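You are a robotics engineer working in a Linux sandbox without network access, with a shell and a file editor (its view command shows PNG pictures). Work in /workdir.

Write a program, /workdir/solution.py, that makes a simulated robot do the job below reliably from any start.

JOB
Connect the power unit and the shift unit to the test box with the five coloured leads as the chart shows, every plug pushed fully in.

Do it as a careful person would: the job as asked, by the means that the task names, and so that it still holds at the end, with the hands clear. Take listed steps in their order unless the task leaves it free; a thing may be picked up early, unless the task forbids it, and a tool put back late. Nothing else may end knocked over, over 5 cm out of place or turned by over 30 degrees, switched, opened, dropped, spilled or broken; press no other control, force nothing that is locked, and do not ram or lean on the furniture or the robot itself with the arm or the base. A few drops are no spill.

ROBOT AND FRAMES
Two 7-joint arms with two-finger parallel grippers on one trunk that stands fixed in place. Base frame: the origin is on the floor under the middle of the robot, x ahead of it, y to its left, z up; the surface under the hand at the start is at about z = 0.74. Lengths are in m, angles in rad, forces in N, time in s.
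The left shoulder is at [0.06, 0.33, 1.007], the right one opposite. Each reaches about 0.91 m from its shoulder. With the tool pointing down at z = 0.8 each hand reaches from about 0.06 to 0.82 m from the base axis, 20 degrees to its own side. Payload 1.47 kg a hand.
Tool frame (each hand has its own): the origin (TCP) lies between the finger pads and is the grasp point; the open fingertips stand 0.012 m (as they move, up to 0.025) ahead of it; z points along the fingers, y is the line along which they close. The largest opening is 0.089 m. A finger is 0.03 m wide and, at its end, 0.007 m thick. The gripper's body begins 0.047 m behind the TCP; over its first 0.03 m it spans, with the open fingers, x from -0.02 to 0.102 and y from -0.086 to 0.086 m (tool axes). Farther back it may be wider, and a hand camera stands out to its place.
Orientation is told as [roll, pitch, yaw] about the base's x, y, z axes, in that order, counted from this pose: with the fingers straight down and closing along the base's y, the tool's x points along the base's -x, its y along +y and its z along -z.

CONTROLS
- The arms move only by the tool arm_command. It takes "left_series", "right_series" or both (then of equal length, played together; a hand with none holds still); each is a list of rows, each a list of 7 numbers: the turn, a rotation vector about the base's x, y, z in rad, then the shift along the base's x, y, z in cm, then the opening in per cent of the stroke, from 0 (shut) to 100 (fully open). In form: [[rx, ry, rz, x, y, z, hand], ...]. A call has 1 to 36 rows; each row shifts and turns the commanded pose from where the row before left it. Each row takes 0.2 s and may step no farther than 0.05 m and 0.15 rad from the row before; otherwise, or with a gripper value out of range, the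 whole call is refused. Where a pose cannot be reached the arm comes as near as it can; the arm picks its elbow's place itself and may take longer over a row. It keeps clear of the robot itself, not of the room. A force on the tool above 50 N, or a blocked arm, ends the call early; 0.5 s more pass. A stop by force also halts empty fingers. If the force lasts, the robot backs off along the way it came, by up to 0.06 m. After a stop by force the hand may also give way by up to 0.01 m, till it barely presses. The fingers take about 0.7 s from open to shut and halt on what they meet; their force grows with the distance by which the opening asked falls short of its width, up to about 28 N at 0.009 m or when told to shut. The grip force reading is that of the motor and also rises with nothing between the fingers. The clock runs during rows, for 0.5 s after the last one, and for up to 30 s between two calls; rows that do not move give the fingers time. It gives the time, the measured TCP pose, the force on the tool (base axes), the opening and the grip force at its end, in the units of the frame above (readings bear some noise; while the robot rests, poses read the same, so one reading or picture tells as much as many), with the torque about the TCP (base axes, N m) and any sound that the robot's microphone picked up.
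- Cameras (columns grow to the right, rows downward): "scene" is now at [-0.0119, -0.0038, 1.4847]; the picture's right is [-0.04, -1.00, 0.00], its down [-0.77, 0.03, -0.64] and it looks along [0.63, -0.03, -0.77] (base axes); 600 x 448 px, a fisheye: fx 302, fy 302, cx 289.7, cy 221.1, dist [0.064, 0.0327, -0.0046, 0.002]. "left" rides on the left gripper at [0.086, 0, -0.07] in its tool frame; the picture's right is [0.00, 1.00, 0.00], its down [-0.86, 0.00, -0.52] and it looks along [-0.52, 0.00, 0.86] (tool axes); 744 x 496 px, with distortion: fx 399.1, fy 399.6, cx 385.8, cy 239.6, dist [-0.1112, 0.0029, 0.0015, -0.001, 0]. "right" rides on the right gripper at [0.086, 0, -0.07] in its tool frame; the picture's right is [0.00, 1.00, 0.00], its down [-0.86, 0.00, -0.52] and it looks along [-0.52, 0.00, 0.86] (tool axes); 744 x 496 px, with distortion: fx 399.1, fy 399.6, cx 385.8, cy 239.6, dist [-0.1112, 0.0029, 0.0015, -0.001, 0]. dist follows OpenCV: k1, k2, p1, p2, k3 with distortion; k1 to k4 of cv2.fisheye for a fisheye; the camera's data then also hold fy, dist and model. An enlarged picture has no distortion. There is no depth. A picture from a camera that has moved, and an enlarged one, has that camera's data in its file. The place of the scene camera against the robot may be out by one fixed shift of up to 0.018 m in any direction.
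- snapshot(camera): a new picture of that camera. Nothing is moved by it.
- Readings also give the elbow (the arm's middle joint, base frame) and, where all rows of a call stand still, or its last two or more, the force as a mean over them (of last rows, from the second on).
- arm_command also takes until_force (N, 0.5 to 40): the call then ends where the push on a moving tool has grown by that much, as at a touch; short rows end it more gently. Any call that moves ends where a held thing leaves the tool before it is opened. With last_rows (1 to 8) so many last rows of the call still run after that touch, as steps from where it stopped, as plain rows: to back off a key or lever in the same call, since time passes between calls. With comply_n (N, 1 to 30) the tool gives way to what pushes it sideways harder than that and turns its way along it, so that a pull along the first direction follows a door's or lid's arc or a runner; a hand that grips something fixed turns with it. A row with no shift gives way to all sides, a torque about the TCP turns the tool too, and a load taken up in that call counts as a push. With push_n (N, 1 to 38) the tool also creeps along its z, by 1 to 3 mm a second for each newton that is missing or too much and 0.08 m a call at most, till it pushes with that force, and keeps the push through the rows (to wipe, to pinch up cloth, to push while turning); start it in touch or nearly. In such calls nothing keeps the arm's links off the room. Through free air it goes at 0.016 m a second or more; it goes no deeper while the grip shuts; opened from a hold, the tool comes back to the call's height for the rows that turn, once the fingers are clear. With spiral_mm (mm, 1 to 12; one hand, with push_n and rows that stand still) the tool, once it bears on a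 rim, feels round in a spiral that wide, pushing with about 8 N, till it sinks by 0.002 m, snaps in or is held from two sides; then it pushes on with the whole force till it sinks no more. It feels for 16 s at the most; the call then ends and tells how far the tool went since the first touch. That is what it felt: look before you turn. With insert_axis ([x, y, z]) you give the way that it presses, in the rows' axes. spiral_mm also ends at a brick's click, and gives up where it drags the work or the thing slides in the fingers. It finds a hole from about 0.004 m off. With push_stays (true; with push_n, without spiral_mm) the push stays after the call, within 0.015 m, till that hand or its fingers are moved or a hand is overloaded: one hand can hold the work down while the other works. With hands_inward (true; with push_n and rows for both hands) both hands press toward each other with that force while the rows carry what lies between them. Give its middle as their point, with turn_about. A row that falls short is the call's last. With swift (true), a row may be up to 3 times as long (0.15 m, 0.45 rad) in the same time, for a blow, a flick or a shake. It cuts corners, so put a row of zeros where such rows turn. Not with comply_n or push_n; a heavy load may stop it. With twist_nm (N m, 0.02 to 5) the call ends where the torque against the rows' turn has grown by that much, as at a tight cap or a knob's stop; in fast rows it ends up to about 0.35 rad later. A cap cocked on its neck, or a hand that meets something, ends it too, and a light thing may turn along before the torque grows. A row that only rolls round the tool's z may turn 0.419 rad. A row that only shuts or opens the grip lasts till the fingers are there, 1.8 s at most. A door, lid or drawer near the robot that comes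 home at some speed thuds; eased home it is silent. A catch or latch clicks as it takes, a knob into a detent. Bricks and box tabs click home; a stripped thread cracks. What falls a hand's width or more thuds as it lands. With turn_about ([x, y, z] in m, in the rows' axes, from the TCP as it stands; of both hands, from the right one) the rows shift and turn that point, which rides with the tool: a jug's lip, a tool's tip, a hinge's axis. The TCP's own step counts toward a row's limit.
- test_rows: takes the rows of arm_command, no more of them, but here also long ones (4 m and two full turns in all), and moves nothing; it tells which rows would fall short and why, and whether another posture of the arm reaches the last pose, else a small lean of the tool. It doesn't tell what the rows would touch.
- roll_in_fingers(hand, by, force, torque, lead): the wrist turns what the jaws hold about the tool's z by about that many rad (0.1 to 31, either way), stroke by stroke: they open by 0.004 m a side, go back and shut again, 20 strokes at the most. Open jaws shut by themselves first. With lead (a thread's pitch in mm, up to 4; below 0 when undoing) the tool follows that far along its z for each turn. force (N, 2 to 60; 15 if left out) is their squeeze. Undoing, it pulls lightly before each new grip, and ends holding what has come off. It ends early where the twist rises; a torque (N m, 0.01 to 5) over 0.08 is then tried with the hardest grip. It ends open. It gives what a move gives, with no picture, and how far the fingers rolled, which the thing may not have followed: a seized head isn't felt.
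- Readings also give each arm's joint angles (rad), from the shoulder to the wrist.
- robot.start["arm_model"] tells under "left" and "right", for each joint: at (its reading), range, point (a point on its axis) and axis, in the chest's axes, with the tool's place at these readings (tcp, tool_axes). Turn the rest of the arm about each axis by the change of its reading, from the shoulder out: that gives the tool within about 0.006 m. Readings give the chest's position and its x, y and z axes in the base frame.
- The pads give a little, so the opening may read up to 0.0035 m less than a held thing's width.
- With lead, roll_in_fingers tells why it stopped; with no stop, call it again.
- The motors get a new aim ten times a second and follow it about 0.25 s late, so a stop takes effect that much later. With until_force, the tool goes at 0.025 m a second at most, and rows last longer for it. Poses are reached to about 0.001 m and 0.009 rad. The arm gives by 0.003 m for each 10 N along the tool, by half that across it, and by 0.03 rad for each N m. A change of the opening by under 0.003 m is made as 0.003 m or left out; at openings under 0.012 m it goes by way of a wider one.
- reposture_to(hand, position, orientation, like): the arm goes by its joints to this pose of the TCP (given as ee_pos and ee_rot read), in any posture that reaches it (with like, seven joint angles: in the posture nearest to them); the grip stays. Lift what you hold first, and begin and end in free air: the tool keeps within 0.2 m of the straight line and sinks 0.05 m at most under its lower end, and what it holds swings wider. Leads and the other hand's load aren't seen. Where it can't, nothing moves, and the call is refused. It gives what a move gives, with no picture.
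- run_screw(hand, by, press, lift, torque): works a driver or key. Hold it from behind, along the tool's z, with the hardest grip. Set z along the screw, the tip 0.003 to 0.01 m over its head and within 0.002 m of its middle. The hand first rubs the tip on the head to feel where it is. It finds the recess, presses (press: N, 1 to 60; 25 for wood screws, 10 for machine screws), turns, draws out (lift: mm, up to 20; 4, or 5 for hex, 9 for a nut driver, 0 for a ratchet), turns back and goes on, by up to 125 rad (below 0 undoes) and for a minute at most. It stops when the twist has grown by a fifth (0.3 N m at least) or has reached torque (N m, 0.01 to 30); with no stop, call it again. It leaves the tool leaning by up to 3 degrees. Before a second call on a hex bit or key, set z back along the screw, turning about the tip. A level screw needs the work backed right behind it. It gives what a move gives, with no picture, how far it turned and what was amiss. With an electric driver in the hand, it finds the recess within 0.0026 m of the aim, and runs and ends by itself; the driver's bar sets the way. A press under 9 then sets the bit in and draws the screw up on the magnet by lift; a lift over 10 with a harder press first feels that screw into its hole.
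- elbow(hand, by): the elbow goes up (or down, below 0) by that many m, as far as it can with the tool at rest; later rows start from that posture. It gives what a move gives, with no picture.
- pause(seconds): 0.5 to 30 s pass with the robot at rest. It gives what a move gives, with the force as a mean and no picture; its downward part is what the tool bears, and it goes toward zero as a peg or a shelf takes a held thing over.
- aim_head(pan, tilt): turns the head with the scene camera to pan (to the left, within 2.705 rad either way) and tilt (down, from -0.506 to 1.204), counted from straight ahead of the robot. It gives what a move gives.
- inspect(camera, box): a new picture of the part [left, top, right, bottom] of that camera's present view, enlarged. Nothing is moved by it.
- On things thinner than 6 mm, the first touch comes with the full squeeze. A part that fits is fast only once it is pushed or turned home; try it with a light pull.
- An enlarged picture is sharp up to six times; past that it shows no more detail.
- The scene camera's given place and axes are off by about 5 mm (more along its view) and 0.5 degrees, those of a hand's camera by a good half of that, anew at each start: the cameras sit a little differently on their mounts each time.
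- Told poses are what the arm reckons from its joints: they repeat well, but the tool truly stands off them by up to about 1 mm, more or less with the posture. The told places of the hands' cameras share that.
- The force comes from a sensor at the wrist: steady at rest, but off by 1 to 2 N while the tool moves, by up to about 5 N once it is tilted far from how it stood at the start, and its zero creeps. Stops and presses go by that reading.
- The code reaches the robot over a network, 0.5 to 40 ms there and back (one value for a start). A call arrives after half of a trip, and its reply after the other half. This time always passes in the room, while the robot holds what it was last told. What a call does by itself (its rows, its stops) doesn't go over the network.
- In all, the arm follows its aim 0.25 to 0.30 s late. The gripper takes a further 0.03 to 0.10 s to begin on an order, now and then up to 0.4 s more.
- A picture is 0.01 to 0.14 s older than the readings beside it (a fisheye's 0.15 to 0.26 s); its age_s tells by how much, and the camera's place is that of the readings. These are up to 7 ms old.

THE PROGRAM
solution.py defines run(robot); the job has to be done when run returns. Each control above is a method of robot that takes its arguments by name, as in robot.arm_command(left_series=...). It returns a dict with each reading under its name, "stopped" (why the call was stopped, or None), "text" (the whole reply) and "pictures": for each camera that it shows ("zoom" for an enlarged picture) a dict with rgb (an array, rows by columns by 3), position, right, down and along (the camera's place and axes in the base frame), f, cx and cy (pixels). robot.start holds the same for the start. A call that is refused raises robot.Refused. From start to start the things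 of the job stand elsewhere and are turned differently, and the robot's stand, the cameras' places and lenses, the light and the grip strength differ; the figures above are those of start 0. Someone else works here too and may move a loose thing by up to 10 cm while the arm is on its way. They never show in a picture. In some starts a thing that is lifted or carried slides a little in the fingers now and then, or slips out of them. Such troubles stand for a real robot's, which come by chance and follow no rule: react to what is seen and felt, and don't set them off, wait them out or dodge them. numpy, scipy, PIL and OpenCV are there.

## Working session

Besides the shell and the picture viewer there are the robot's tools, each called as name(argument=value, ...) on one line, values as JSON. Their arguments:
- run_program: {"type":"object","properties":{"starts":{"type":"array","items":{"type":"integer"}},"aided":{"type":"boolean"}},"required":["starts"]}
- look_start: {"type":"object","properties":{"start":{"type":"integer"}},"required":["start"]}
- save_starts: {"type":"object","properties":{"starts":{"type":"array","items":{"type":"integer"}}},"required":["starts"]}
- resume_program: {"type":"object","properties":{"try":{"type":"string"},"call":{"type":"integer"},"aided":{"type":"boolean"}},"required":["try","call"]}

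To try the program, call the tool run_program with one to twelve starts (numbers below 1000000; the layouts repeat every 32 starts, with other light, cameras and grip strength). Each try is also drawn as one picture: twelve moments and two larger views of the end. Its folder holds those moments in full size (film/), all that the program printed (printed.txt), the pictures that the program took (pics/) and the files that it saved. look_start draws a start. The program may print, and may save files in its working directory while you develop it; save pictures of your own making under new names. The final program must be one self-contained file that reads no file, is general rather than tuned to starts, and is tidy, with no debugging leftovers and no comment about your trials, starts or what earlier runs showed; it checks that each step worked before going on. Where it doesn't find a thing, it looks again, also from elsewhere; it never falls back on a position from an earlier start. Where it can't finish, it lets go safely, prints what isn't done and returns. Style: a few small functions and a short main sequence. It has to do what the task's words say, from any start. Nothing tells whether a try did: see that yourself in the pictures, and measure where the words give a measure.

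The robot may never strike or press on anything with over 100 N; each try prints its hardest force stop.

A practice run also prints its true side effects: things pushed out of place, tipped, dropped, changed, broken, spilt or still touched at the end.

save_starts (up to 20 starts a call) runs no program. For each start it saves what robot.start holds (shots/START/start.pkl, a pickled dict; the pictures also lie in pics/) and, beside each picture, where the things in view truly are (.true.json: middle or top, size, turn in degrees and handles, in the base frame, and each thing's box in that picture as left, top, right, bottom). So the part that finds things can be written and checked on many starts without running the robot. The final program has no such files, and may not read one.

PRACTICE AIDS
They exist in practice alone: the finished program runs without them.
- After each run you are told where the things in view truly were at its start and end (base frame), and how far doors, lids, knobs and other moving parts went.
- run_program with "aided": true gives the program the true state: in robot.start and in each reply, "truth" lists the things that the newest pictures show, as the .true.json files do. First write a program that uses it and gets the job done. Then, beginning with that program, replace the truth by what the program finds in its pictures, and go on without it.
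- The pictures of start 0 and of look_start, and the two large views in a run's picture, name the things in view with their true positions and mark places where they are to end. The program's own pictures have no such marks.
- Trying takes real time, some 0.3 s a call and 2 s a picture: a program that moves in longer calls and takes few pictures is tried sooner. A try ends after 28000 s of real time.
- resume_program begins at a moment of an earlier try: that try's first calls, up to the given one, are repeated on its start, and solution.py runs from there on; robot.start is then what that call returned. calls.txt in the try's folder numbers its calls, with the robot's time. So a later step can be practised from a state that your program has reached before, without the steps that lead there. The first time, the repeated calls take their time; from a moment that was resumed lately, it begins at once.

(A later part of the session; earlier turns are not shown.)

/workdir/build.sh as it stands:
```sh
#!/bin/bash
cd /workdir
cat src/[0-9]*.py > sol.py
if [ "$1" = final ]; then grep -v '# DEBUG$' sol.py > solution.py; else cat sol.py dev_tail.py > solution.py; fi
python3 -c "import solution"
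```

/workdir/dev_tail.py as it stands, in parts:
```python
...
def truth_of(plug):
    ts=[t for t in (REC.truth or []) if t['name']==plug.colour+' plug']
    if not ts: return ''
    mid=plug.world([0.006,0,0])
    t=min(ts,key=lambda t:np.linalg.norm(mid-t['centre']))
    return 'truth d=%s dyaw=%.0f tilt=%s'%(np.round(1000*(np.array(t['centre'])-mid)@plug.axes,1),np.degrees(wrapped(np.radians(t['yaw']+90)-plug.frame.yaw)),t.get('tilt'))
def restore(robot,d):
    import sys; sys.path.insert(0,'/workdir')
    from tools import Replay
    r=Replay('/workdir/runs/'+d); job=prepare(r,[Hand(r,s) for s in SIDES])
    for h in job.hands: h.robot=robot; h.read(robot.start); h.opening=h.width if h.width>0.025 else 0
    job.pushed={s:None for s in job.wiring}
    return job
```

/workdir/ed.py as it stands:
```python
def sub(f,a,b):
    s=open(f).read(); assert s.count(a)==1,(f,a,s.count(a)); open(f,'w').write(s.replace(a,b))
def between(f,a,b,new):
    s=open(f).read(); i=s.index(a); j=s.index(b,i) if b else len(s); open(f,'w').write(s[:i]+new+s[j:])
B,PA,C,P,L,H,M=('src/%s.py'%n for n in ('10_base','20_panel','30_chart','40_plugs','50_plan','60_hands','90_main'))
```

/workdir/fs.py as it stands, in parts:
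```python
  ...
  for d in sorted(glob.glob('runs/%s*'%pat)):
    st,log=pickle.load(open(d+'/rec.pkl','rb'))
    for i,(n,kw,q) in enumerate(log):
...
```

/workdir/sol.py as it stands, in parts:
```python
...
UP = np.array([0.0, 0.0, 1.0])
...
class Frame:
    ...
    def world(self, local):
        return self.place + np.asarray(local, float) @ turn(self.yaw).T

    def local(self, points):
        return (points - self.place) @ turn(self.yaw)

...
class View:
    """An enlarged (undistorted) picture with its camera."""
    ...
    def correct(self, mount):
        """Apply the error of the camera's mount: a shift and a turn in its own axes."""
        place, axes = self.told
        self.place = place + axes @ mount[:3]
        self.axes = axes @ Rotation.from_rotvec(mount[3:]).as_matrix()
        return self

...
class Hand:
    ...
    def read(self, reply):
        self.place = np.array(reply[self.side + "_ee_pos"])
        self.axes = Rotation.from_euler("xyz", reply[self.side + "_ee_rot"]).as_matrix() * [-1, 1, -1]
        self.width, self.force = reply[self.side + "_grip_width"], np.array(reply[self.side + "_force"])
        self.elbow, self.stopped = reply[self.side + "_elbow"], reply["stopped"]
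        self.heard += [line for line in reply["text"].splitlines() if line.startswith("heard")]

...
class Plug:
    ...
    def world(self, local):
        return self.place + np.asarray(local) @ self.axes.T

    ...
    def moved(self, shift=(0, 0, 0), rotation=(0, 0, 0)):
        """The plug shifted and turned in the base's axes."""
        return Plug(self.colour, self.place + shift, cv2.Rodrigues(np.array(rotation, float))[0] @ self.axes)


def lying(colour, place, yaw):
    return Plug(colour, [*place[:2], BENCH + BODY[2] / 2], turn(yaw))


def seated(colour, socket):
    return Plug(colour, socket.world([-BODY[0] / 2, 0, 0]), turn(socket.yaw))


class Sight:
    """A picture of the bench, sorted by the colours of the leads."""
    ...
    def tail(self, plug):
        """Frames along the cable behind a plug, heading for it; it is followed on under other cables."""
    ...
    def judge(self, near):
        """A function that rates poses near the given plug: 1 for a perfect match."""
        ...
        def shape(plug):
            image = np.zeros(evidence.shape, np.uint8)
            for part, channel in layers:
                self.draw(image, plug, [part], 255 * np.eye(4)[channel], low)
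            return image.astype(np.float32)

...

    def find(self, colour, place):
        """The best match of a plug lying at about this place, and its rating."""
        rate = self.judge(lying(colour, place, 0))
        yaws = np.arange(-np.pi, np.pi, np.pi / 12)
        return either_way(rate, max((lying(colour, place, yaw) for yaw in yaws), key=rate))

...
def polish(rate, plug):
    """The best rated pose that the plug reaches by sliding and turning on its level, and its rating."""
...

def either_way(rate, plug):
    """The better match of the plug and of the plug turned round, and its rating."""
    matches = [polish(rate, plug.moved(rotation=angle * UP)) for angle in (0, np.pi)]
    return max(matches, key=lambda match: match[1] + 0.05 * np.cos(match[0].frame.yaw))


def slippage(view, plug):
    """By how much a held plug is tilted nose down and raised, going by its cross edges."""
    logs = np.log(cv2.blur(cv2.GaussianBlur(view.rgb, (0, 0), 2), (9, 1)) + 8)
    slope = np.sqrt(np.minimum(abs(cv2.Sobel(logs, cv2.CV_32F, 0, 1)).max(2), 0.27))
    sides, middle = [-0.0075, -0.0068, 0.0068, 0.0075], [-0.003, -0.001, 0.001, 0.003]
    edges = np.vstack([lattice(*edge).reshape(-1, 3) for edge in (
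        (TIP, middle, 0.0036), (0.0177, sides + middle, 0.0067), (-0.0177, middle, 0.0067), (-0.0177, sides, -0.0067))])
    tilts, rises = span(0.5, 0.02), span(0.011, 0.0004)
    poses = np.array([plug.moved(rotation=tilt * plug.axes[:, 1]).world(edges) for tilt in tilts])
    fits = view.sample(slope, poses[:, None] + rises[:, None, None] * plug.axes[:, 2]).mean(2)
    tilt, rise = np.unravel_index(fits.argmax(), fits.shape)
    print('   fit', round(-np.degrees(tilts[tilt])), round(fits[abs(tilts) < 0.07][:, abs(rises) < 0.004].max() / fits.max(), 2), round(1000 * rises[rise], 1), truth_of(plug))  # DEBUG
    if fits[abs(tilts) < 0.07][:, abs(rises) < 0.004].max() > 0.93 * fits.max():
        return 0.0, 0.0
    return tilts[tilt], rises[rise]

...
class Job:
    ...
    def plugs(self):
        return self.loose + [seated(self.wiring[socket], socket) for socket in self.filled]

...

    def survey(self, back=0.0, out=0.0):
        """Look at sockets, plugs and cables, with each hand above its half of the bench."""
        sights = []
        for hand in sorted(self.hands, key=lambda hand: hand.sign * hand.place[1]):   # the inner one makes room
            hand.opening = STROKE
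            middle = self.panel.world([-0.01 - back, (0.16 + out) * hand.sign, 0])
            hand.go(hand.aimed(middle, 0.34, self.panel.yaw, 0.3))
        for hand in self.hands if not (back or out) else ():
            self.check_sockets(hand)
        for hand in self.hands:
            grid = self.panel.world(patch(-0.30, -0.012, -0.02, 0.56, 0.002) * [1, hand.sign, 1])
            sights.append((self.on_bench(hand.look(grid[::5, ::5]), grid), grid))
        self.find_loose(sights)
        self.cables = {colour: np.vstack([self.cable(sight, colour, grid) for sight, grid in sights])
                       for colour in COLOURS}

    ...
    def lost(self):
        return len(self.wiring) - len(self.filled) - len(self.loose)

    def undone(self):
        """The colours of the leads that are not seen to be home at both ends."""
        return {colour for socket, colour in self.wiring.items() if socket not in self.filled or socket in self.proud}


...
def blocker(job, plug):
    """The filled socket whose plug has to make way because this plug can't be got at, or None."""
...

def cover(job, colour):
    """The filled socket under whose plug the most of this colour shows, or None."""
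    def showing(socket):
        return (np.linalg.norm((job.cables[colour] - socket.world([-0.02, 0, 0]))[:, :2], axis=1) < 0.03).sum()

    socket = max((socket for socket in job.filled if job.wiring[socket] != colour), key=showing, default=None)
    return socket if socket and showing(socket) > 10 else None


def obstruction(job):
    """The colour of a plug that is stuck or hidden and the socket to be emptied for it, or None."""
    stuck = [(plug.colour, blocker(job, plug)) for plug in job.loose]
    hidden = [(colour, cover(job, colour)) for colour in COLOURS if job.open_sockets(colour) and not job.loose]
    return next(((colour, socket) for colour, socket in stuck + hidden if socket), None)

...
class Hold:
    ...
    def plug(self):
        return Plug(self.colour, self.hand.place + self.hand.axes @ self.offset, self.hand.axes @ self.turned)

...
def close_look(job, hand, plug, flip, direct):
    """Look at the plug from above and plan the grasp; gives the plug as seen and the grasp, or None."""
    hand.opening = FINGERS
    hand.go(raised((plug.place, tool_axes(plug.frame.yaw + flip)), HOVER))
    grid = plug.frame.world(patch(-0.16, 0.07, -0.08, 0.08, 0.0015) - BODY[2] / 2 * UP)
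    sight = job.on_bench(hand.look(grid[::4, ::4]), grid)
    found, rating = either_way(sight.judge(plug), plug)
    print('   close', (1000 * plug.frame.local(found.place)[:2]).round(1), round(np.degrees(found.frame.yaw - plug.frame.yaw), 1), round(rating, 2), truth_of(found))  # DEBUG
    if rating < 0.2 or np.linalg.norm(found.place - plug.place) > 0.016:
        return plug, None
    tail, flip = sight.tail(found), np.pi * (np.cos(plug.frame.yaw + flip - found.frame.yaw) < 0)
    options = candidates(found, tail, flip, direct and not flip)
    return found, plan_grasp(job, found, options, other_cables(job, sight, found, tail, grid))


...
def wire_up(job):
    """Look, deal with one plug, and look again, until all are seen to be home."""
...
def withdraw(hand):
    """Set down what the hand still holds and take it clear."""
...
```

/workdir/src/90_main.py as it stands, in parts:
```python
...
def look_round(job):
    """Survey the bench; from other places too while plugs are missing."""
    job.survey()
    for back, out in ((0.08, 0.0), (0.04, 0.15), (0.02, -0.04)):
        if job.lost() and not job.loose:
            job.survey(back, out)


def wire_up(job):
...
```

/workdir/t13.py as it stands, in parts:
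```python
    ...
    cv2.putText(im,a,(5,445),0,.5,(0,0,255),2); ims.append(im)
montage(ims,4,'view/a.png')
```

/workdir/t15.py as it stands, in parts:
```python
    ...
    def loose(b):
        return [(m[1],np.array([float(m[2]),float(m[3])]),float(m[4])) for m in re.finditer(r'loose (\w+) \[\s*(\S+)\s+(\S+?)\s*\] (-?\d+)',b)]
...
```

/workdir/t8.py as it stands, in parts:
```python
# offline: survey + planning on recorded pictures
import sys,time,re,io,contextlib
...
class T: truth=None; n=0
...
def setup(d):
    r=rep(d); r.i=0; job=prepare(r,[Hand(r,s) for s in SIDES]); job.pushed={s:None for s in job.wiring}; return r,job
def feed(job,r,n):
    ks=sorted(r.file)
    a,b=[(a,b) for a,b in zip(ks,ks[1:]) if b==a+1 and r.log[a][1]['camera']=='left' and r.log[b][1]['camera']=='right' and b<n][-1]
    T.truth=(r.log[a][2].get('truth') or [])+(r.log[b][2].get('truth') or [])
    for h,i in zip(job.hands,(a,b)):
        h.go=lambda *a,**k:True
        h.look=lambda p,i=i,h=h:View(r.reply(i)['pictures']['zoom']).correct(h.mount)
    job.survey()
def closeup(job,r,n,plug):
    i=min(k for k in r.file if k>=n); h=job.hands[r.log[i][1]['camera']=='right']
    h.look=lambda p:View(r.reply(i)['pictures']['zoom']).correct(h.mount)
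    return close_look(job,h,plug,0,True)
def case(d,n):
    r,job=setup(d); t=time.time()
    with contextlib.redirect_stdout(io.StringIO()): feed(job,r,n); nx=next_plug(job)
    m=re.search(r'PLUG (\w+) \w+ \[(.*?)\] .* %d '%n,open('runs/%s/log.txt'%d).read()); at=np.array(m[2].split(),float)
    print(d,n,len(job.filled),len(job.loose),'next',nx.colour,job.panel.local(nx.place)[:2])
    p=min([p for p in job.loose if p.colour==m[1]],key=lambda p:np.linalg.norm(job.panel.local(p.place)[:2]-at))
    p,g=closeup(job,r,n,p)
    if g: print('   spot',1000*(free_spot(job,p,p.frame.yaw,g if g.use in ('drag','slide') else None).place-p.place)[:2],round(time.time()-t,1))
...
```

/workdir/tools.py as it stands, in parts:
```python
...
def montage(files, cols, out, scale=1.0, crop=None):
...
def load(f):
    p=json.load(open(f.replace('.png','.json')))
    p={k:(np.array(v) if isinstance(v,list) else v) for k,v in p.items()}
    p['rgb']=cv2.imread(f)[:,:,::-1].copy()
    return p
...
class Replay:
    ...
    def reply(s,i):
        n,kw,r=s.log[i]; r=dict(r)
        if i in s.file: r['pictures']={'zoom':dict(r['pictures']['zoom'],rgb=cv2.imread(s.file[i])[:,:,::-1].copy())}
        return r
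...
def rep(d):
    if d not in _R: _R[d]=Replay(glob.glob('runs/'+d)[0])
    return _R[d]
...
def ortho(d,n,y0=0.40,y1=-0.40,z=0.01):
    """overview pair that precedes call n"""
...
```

```bash
cd /workdir && cat > /tmp/e.py <<'EOF'
from ed import *
between(L,'def cover(job',None,'''def obstruction(job):
    """The colour of a plug that is stuck and the socket to be emptied for it, or None."""
    return next(((plug.colour, socket) for plug in job.loose if (socket := blocker(job, plug))), None)
''')
sub(L,'''    def survey(self, back''','''    def suspect_hidden(self):
        """Take a missing plug to lie where its colour shows from under a plug in a socket."""
        for colour, points in self.cables.items():
            known = [plug.place[:2] for plug in self.plugs() if plug.colour == colour]
            covers = [seated(colour, socket).place[:2] for socket in self.filled if self.wiring[socket] != colour]
            if len(known) == 1 and covers and len(points):
                near = points[(cdist(points[:, :2], covers).min(1) < 0.035) & (cdist(points[:, :2], known)[:, 0] > 0.05)]
                if len(near) > 8:
                    deepest = near[np.argsort(self.panel.local(near)[:, 0])[-8:]]
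                    self.loose.append(lying(colour, np.median(deepest, axis=0), self.panel.yaw))
                    print('   ghost', colour, self.panel.local(self.loose[-1].place)[:2], truth_of(self.loose[-1]))  # DEBUG

    def survey(self, back''')
sub(M,'''        if job.lost() and not job.loose:
            job.survey(back, out)
''','''        if job.lost() and not job.loose:
            job.survey(back, out)
    job.suspect_hidden()
''')
EOF
PYTHONPATH=.:$PYTHONPATH python3 /tmp/e.py && ./build.sh && cat > t18.py <<'EOF'
from t8 import *
d='035_start82'; r,job=setup(d)
with contextlib.redirect_stdout(io.StringIO()): feed(job,r,298)
for n in (298,302,306,310):
    ks=sorted(r.file); a,b=[k for k in ks if k<n][-2:]
    for h,i in zip(job.hands,(a,b)): h.look=lambda p,i=i,h=h:View(r.reply(i)['pictures']['zoom']).correct(h.mount)
    job.survey(0.01,0); job.suspect_hidden()
    job.setbacks=[(p,None) for p in job.loose]*2
    o=obstruction(job); print(n,o and (o[0],job.wiring[o[1]]))
EOF
python3 t18.py
```

```text
   ghost yellow [-0.018  0.03 ] truth d=[-5.7  9.7  9. ] dyaw=11 tilt=64
298 ('yellow', 'red')
   ghost yellow [-0.025  0.02 ] truth d=[ 1.3 19.7  9. ] dyaw=11 tilt=64
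302 ('yellow', 'blue')
   ghost yellow [-0.014  0.039] truth d=[-9.7  0.7  9. ] dyaw=11 tilt=64
306 ('yellow', 'red')
   ghost yellow [-0.02   0.018] truth d=[-3.7 21.7  9. ] dyaw=11 tilt=64
310 ('yellow', 'blue')
```

```bash
cd /workdir && cat > exp_tail.py <<'EOF'

def _run(robot):
    job = restore(robot, '035_start82')
    wire_up(job)
    for hand in job.hands: withdraw(hand)
    print('!', job.undone())
EOF
cat sol.py dev_tail.py exp_tail.py > solution.py; awk 'length>120 && !/DEBUG/ {print FILENAME": "FNR": "length}' src/*.py
```

```text
src/50_plan.py: 88: 121
```

resume_program(try="035_start82", call=294, aided=true)

```text
start 82: the program ran to its end; ended at 1241 s after 401 calls; force stops 0; side effects: none; picture: runs/036_start82/film.png
truly, at the start (base frame, m): red lead middle [0.315, 0.358, 0.743]; red plug middle [0.432, 0.393, 0.747], turned -86.0 degrees; red plug middle [0.436, 0.337, 0.747], turned -86.0 degrees; yellow lead middle [0.303, 0.163, 0.744]; yellow plug middle [0.417, 0.234, 0.747], turned -69.0 degrees; yellow plug middle [0.41, 0.174, 0.747], turned -61.0 degrees; blue lead middle [0.345, 0.1, 0.745]; blue plug middle [0.474, 0.077, 0.747], turned -89.0 degrees; blue plug middle [0.455, 0.131, 0.747], turned -93.0 degrees; white lead middle [0.348, 0.027, 0.745]; white plug middle [0.43, -0.065, 0.747], turned -127.0 degrees; white plug middle [0.462, -0.021, 0.747], turned -124.0 degrees; black lead middle [0.343, -0.161, 0.743]; black plug middle [0.455, -0.212, 0.747], turned -101.0 degrees; black plug middle [0.466, -0.157, 0.747], turned -101.0 degrees
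truly, at the end (base frame, m): red lead middle [0.409, 0.256, 0.763]; red plug middle [0.513, 0.363, 0.782], turned -89.0 degrees; red plug middle [0.513, 0.146, 0.782], turned -91.0 degrees; yellow lead middle [0.433, 0.217, 0.776]; yellow plug middle [0.513, 0.307, 0.782], turned -90.0 degrees; yellow plug middle [0.513, 0.19, 0.782], turned 90.0 degrees; blue lead middle [0.418, -0.01, 0.761]; blue plug middle [0.513, -0.095, 0.782], turned -90.0 degrees; blue plug middle [0.513, 0.1, 0.782], turned -90.0 degrees; white lead middle [0.416, -0.066, 0.765]; white plug middle [0.513, -0.194, 0.782], turned -91.0 degrees; white plug middle [0.513, 0.055, 0.782], turned -89.0 degrees; black lead middle [0.4, -0.068, 0.762]; black plug middle [0.513, -0.144, 0.782], turned -90.0 degrees; black plug middle [0.513, 0.01, 0.782], turned -89.0 degrees
! filled 10 setbacks 14 proud 0
! set()
```

```bash
cd /workdir && python3 brief.py 036 | cut -c1-260; grep -c ^PLUG runs/036_start82/log.txt; cat > view.py <<'EOF'
from tools import *
import re,sys
d=sys.argv[1]; txt=open('runs/%s/log.txt'%d).read(); y0,y1=map(float,sys.argv[2:4])
ns=[int(re.findall(r' (\d+)(?= |$)',l.split('->')[-1])[-1]) for l in txt.splitlines() if l.startswith('PLUG')]
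ims=[]
for k in map(int,sys.argv[4:]):
    im=ortho(d,ns[k],y0,y1,0.01)[:260].copy(); cv2.putText(im,str(k),(5,250),0,.8,(0,0,255),2); ims.append(im)
montage(ims,4,'view/a.png')
EOF
python3 view.py 036_start82 0.28 -0.1 0 2 3 4 6 8 10 12 14 16 18 20
```

```text
== runs/036_start82
0 yellow left [-0.019  0.018] 0 -> 0.09 20 | close [ 4.9 15.1] -27.6 0.03 d=[-12.3 4.2 9. ] dyaw=39 tilt=64 | check yellow -66.0 -12.9 0.0 d=[ -5.5 -49.8 -25.8] dyaw=11 tilt=64 | ghost yellow [-0.018 0.018] d=[-5.7 21.7 9. ] dyaw=11 tilt=64
2 unplug blue 64 | park [0.381 0.074] 0 | carry [0.375 0.073 0.781] [0.375 0.074 0.767] 0.018 | check yellow -66.0 -12.9 0.0 d=[-33.6 -74.7 -29.8] dyaw=8 tilt=85 | check blue -83.4 45.6 0.0 d=[-44.8 -13.2 -32.8] dyaw=-14 tilt=82
3 yellow left [-0.051  0.015] 10 -> 0.09 80 | close [ 1.1 -2.2] 3.6 0.78 d=[-1.8 0.8 5. ] dyaw=-5 tilt=85 | grasp (96, 3.0, 0.0, False, 'slide') | press 0.014 True | shove [-100. 25.] [-9. 1.] the force on the tool changed by as muc | check yellow -66.0 -12.9 
4 yellow left [-0.052  0.021 ] 13 -> 0.09 97 | close [ 1.2 -1.9] 3.5 0.78 d=[-1.6 1.3 5. ] dyaw=-4 tilt=85 | grasp (117, -21.0, 5.0, [0.0, 6.0], 'slide') | swept [1.2 0.7]  | press 0.017 True | shove [-88. 12.] [-5. 0.] the force on the tool changed by as much
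5 yellow left [-0.051   0.019] 13 -> 0.09 117 | close [ 0.9 -2. ] 3.2 0.78 d=[-0.6 0.8 5. ] dyaw=-5 tilt=86 | grasp (135, -1.0, -0.0, False, 'slide') | press 0.014 True | shove [-88. 25.] [-36. 10.] the force on the tool changed by as muc | check yellow -66.0 
6 yellow left [-0.066  0.041] 40 -> 0.09 134 | close [3.3 0.4] -3.9 0.72 d=[-1.3 0.2 5. ] dyaw=-3 tilt=87 | grasp (112, -21.0, -5.0, False, 'slide') | down 0.005  | check yellow -66.0 -12.9 0.0 d=[-47.5 -42.7 -29.8] dyaw=33 tilt=88 | check blue -33.9 48.7 0.0 
7 yellow left [-0.066  0.041] 40 -> 0.09 148 | close [3.3 0.4] -4.1 0.71 d=[-0.6 -0.2 5. ] dyaw=-3 tilt=88 | grasp (115, -84.0, 44.0, False, 'drag') | width 0.004 | shove [-75. 0.] [-74. 1.] | hung [ 1.3 0.3 -1. ] [0.289 0.129 0.874] | check yellow -66.0 -12.9
8 yellow right [-0.158  0.030] 144 -> 0.09 172 FLIP INDIRECT | close [-0.3 -0.9] -180.1 0.66 d=[-12.8 1.2 0. ] dyaw=1 tilt=90 | grasp (84, -25.0, 2.0, False, 'lift') | down 0.002  | park [0.365 0.155 ] 0 | carry [0.341 0.153 0.771] [0.341 0.155 0.77 ] 0.018 | 
9 yellow left [-0.158  0.048] 158 -> 0.09 190 FLIP INDIRECT | close [ 1.2 -0.2] -179.2 0.65 d=[-10.6 1. 0. ] dyaw=-1 tilt=90 | grasp (67, -9.0, -0.0, False, 'lift') | park [0.364 0.160] -21 | carry [0.355 0.163 0.836] [0.355 0.164 0.770] 0.017 | check yellow -
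10 yellow left [-0.165  0.048] 160 -> 0.09 209 FLIP INDIRECT | close [-8.7 -8.1] -183.5 0.65 d=[-18.5 -0.5 19. ] dyaw=3 tilt=92 | grasp (81, -21.0, 0.0, [-6.0, 0.0], 'lift') | swept [0.9 0.2] None | down 0.008  | check yellow -66.0 -12.9 0.0 d=[ -0.3 117.2 0.2
11 yellow right [-0.158  0.060] 150 -> 0.09 230 FLIP INDIRECT | close [-0.5 -0.5] -183.1 0.63 d=[-12.8 1. 2. ] dyaw=2 tilt=95 | grasp (100, -5.0, 0.0, False, 'slide') | press 0.015 True | shove [-25. 13.] [-5. 1.] the force on the tool changed by as muc | chec
12 yellow left [-0.163  0.055] 155 -> 0.09 249 FLIP INDIRECT | close [-1.3 0.1] 0.3 0.74 d=[ 2. -2. 0.] dyaw=-180 tilt=90 | grasp (105, -1.0, -0.0, [-0.0, 6.0], 'slide') | swept [-0.3 -0.6] None | press 0.015 True | shove [-25. 25.] [-26. 26.] | check yellow -
13 yellow left [-0.176  0.052 ] 160 -> 0.09 272 FLIP INDIRECT | close [ 0.6 -0.5] -179.7 0.7 d=[-11.6 1.4 0. ] dyaw=1 tilt=90 | grasp (70, -17.0, -0.0, False, 'lift') | park [0.371 0.076] -20 | carry [0.356 0.081 0.776] [0.356 0.082 0.766] 0.018 | check yellow
14 yellow left [-0.147  -0.012] 27 -> 0.09 288 | close [2.3 0.7] -2.9 0.63 d=[-10.8 0.4 1. ] dyaw=-0 tilt=91 | fit -8 0.9 5.6 d=[-6. 0. 0.2] dyaw=-0 tilt=90 | park [0.378 0.088] 24 | check yellow -66.0 -12.9 0.0 d=[ -0.3 117.2 0.2] dyaw=4 tilt=90 | check blue 
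15 yellow left [-0.135   0.010] -137 -> 0.09 310 FLIP INDIRECT | close [-1.4 -0.8] -0.5 0.77 d=[ 0.6 -0.5 0. ] dyaw=180 tilt=90 | grasp (60, -5.0, -0.0, False, 'lift') | park [0.389 0.111] -86 | check yellow -66.0 -12.9 0.0 d=[ -0.3 117.2 0.2] dyaw=3 tilt=90 |
16 yellow right [-0.133  0.018] -127 -> 0.09 326 | close [0.6 0.9] -3.3 0.67 d=[-0.7 -1.5 0. ] dyaw=-180 tilt=90 | fit -2 1.0 -0.8 d=[-0.6 0. -0.1] dyaw=-180 tilt=90 | fit 13 1.0 -3.6 d=[-1.4 -0.1 0.1] dyaw=180 tilt=95 | pushed 22 [-1.2 1.2 0.1] [] 0.018 it sa
17 blue right [-0.049 -0.053] -63 -> 0.0 348 | grasp (76, -43.0, -0.0, False, 'drag') | width 0.003 | shove [-50. 50.] [-48. 47.] : the force on the tool changed by as mu | check blue -34.6 -3.2 -0.07 d=[-84.8 -11.1 -34.8] dyaw=-52 tilt=90
19 reseat yellow 386 | pushed 25 [ 0.9 -0.2 0.2] [] 0.018 it sank and bears again, or is held from two sides
20Traceback (most recent call last):
  File "/workdir/view.py", line 7, in <module>
    im=ortho(d,ns[k],y0,y1,0.01)[:260].copy(); cv2.putText(im,str(k),(5,250),0,.8,(0,0,255),2); ims.append(im)
               ~~^^^
IndexError: list index out of range
```

View /workdir/view/a.png

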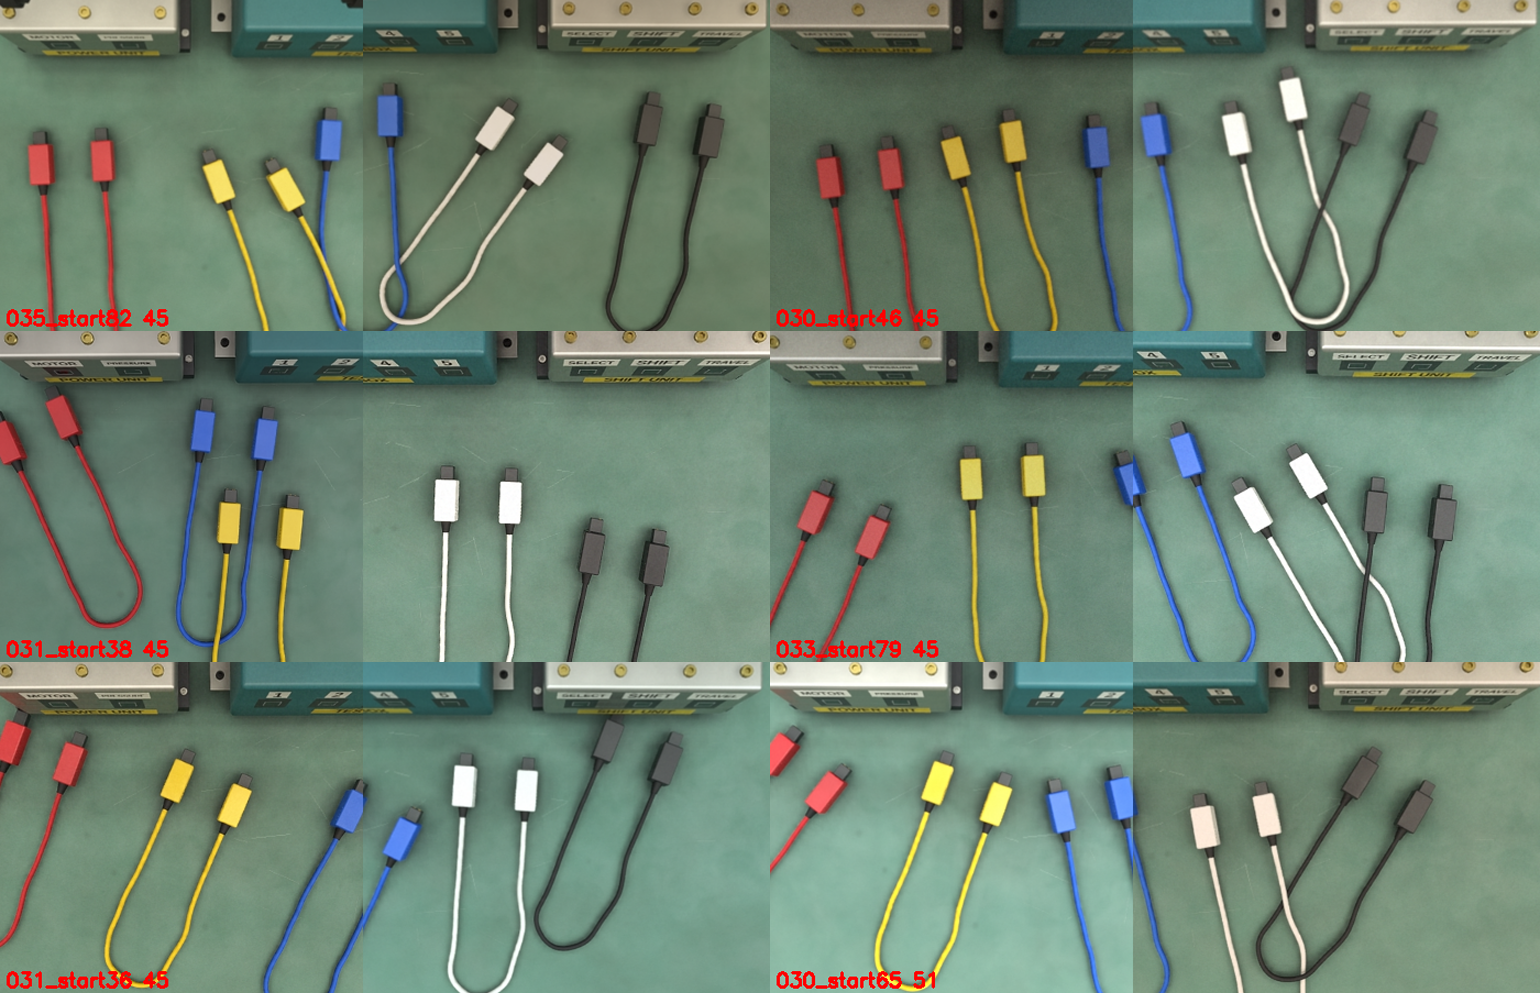

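```bash
cd /workdir && python3 - <<'EOF'
from tools import *
d='036_start82'; r=rep(d); ks=sorted(r.file); print(len(r.files),len(ks))
ims=[]
for n in (172,190,230,249,272,288,310,326):
    k=min(k for k in ks if k>=n)
    im=cv2.imread(r.files[len(r.files)-len(ks)+ks.index(k)])[::-1,::-1].copy(); s=400/im.shape[0]; im=cv2.resize(im,None,fx=s,fy=s,interpolation=cv2.INTER_AREA); w=im.shape[1]; im=im[:,max(0,w//2-190):w//2+190].copy(); cv2.putText(im,str(n),(5,25),0,.8,(0,0,255),2); ims.append(im)
montage(ims,4,'view/b.png')
EOF
```

```text
125 125
```

View /workdir/view/b.png

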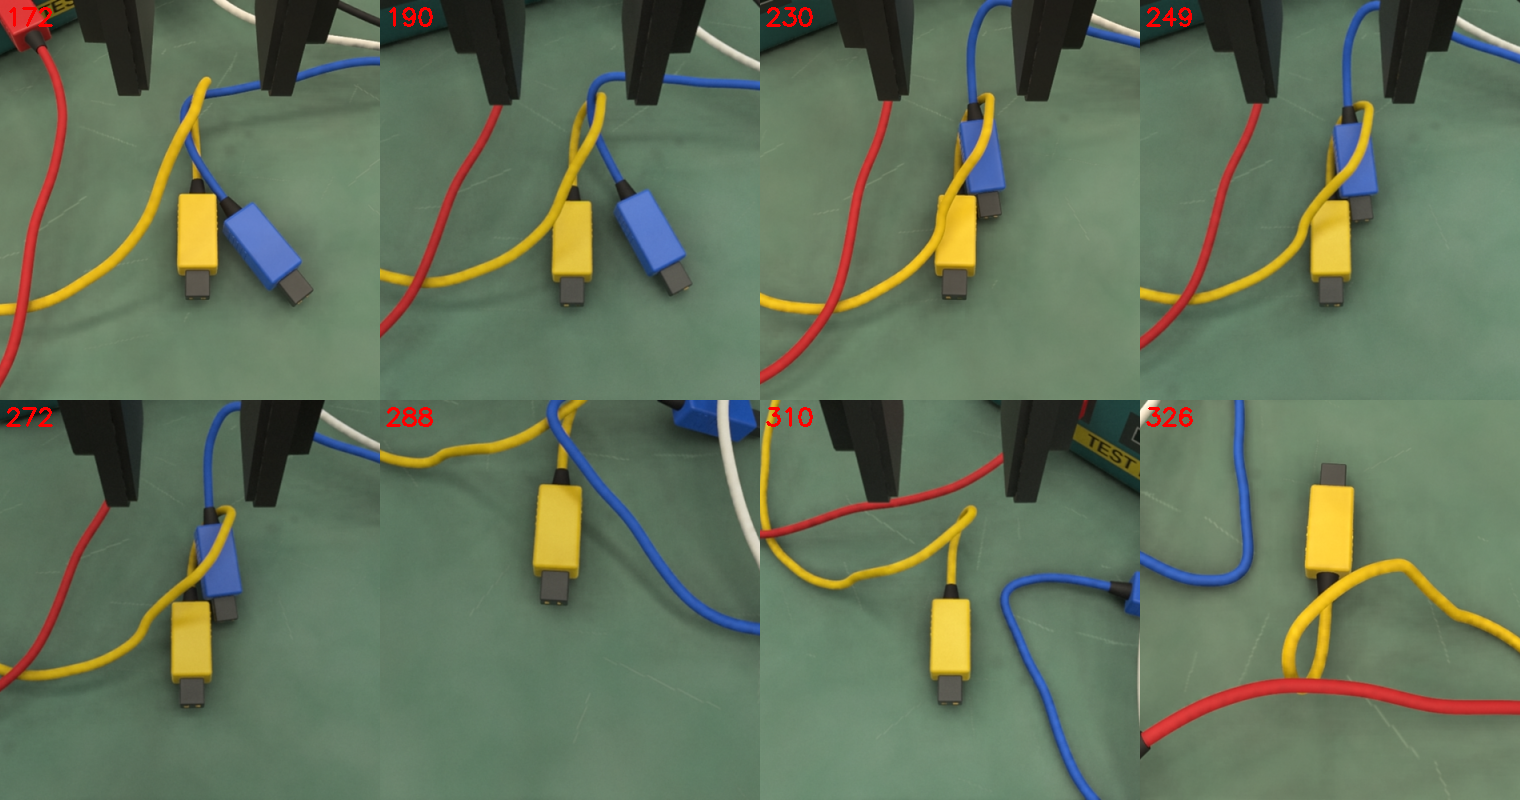

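```bash
cd /workdir && cat > /tmp/e.py <<'EOF'
from ed import *
between(P,'def either_way(','def slippage(','')
sub(P,'''    def find(self, colour, place):''','''    def either_way(self, plug):
        """The better match of the plug and of the plug turned round, and its rating."""
        def belief(match):
            return match[1] + 0.05 * np.cos(match[0].frame.yaw) + 0.03 * min(len(self.tail(match[0])), 5)

        rate = self.judge(plug)
        return max((polish(rate, plug.moved(rotation=angle * UP)) for angle in (0, np.pi)), key=belief)

    def find(self, colour, place):''')
sub(P,'''        return either_way(rate, max((lying(colour, place, yaw) for yaw in yaws), key=rate))''','''        return self.either_way(max((lying(colour, place, yaw) for yaw in yaws), key=rate))''')
sub(H,'either_way(sight.judge(plug), plug)','sight.either_way(plug)')
sub(L,'''                near = points[(cdist(points[:, :2], covers).min(1) < 0.035) & (cdist(points[:, :2], known)[:, 0] > 0.05)]
''','''                flat = points[:, :2]
                near = points[(cdist(flat, covers).min(1) < 0.035) & (cdist(flat, known).min(1) > 0.05)]
''')
EOF
PYTHONPATH=.:$PYTHONPATH python3 /tmp/e.py && ./build.sh && cat > t19.py <<'EOF'
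from t8 import *
import multiprocessing as mp, glob, os
def work(d):
    out=[]
    try:
        r=rep(d)
        if not r.start.get('truth'): return out
        if d.startswith('036'):
            _,job=setup('035_start82')
        else: r,job=setup(d)
    except Exception as e: return out
    ctx=[None]
    def ew(self,plug):
        rate=self.judge(plug); ms=[polish(rate, plug.moved(rotation=a*UP)) for a in (0,np.pi)]
        ts=[t for t in T.truth if t['name']==plug.colour+' plug' and t['centre'][2]<0.775]
        if ts and max(m[1] for m in ms)>0.25:
            e=[min(np.linalg.norm((m[0].world([0.006,0,0])-t['centre'])[:2])+0.02*abs(np.sin(np.radians(t['yaw']+90)-m[0].frame.yaw)) for t in ts) for m in ms]
            if min(e)<0.007 and max(e)>0.008:
                o=np.argsort(e); out.append((d,ctx[0],plug.colour,[(ms[k][1],np.cos(ms[k][0].frame.yaw),len(self.tail(ms[k][0]))) for k in o]))
        return max(ms,key=lambda m:m[1]+0.05*np.cos(m[0].frame.yaw))
    S.Sight.either_way=ew
    for m in re.finditer(r'PLUG (\w+) \w+ \[(.*?)\] .*-> \S+ (\d+)',open('runs/%s/log.txt'%d).read()):
        n=int(m[3]); at=np.array(m[2].split(),float)
        try:
            with contextlib.redirect_stdout(io.StringIO()):
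                ctx[0]=('s',n); feed(job,r,n)
                p=min([p for p in job.loose if p.colour==m[1]],key=lambda p:np.linalg.norm(job.panel.local(p.place)[:2]-at))
                i=min(k for k in r.file if k>=n); T.truth=r.log[i][2].get('truth') or []
                ctx[0]=('c',n); closeup(job,r,n,p)
        except Exception as e: pass
    return out
ds=[os.path.basename(d) for d in sorted(glob.glob('runs/02[5-8]_*')+glob.glob('runs/03[056]_*')) if os.path.exists(d+'/rec.pkl')]
cv2.setNumThreads(1)
with mp.Pool(os.cpu_count()) as p: res=sum(p.map(work,ds,1),[])
pickle.dump(res,open('dirs.pkl','wb')); print(len(ds),len(res))
EOF
nproc; time python3 t19.py
```

```text
2
18 1317
real	1m36.288s
user	2m56.829s
sys	0m8.407s
```

```bash
cd /workdir && python3 - <<'EOF'
import pickle,numpy as np
res=pickle.load(open('dirs.pkl','rb'))
A=np.array([r[3] for r in res])
for pr in (0,0.03,0.05):
  for cap in (3,5,8):
    print(pr,cap,[ (w,int(((A[:,:,0]+pr*A[:,:,1]+w*np.minimum(A[:,:,2],cap)/cap).argmax(1)==1).sum())) for w in (0,0.05,0.1,0.15,0.2,0.3,0.5)])
for r,a in zip(res,A):
    s=a[:,0]+0.05*a[:,1]+0.03*np.minimum(a[:,2],5)
    if s[0]<s[1]+0.03: print(r[:3],a.round(2).tolist(),round(s[0]-s[1],2))
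EOF
```

```text
0 3 [(0, 6), (0.05, 5), (0.1, 5), (0.15, 5), (0.2, 5), (0.3, 3), (0.5, 3)]
0 5 [(0, 6), (0.05, 5), (0.1, 5), (0.15, 5), (0.2, 5), (0.3, 3), (0.5, 3)]
0 8 [(0, 6), (0.05, 5), (0.1, 5), (0.15, 5), (0.2, 3), (0.3, 3), (0.5, 3)]
0.03 3 [(0, 6), (0.05, 5), (0.1, 5), (0.15, 5), (0.2, 3), (0.3, 3), (0.5, 3)]
0.03 5 [(0, 6), (0.05, 5), (0.1, 5), (0.15, 3), (0.2, 3), (0.3, 3), (0.5, 3)]
0.03 8 [(0, 6), (0.05, 5), (0.1, 5), (0.15, 3), (0.2, 3), (0.3, 3), (0.5, 3)]
0.05 3 [(0, 11), (0.05, 7), (0.1, 4), (0.15, 3), (0.2, 3), (0.3, 3), (0.5, 3)]
0.05 5 [(0, 11), (0.05, 6), (0.1, 3), (0.15, 3), (0.2, 3), (0.3, 3), (0.5, 3)]
0.05 8 [(0, 11), (0.05, 6), (0.1, 3), (0.15, 3), (0.2, 3), (0.3, 3), (0.5, 3)]
('030_start46', ('s', 166), 'white') [[0.31, 0.9, 1.0], [0.43, -0.71, 1.0]] -0.04
('035_start114', ('c', 194), 'yellow') [[0.63, -0.49, 1.0], [0.8, 0.54, 18.0]] -0.35
('035_start114', ('c', 225), 'yellow') [[0.65, -0.48, 1.0], [0.8, 0.53, 18.0]] -0.33
```

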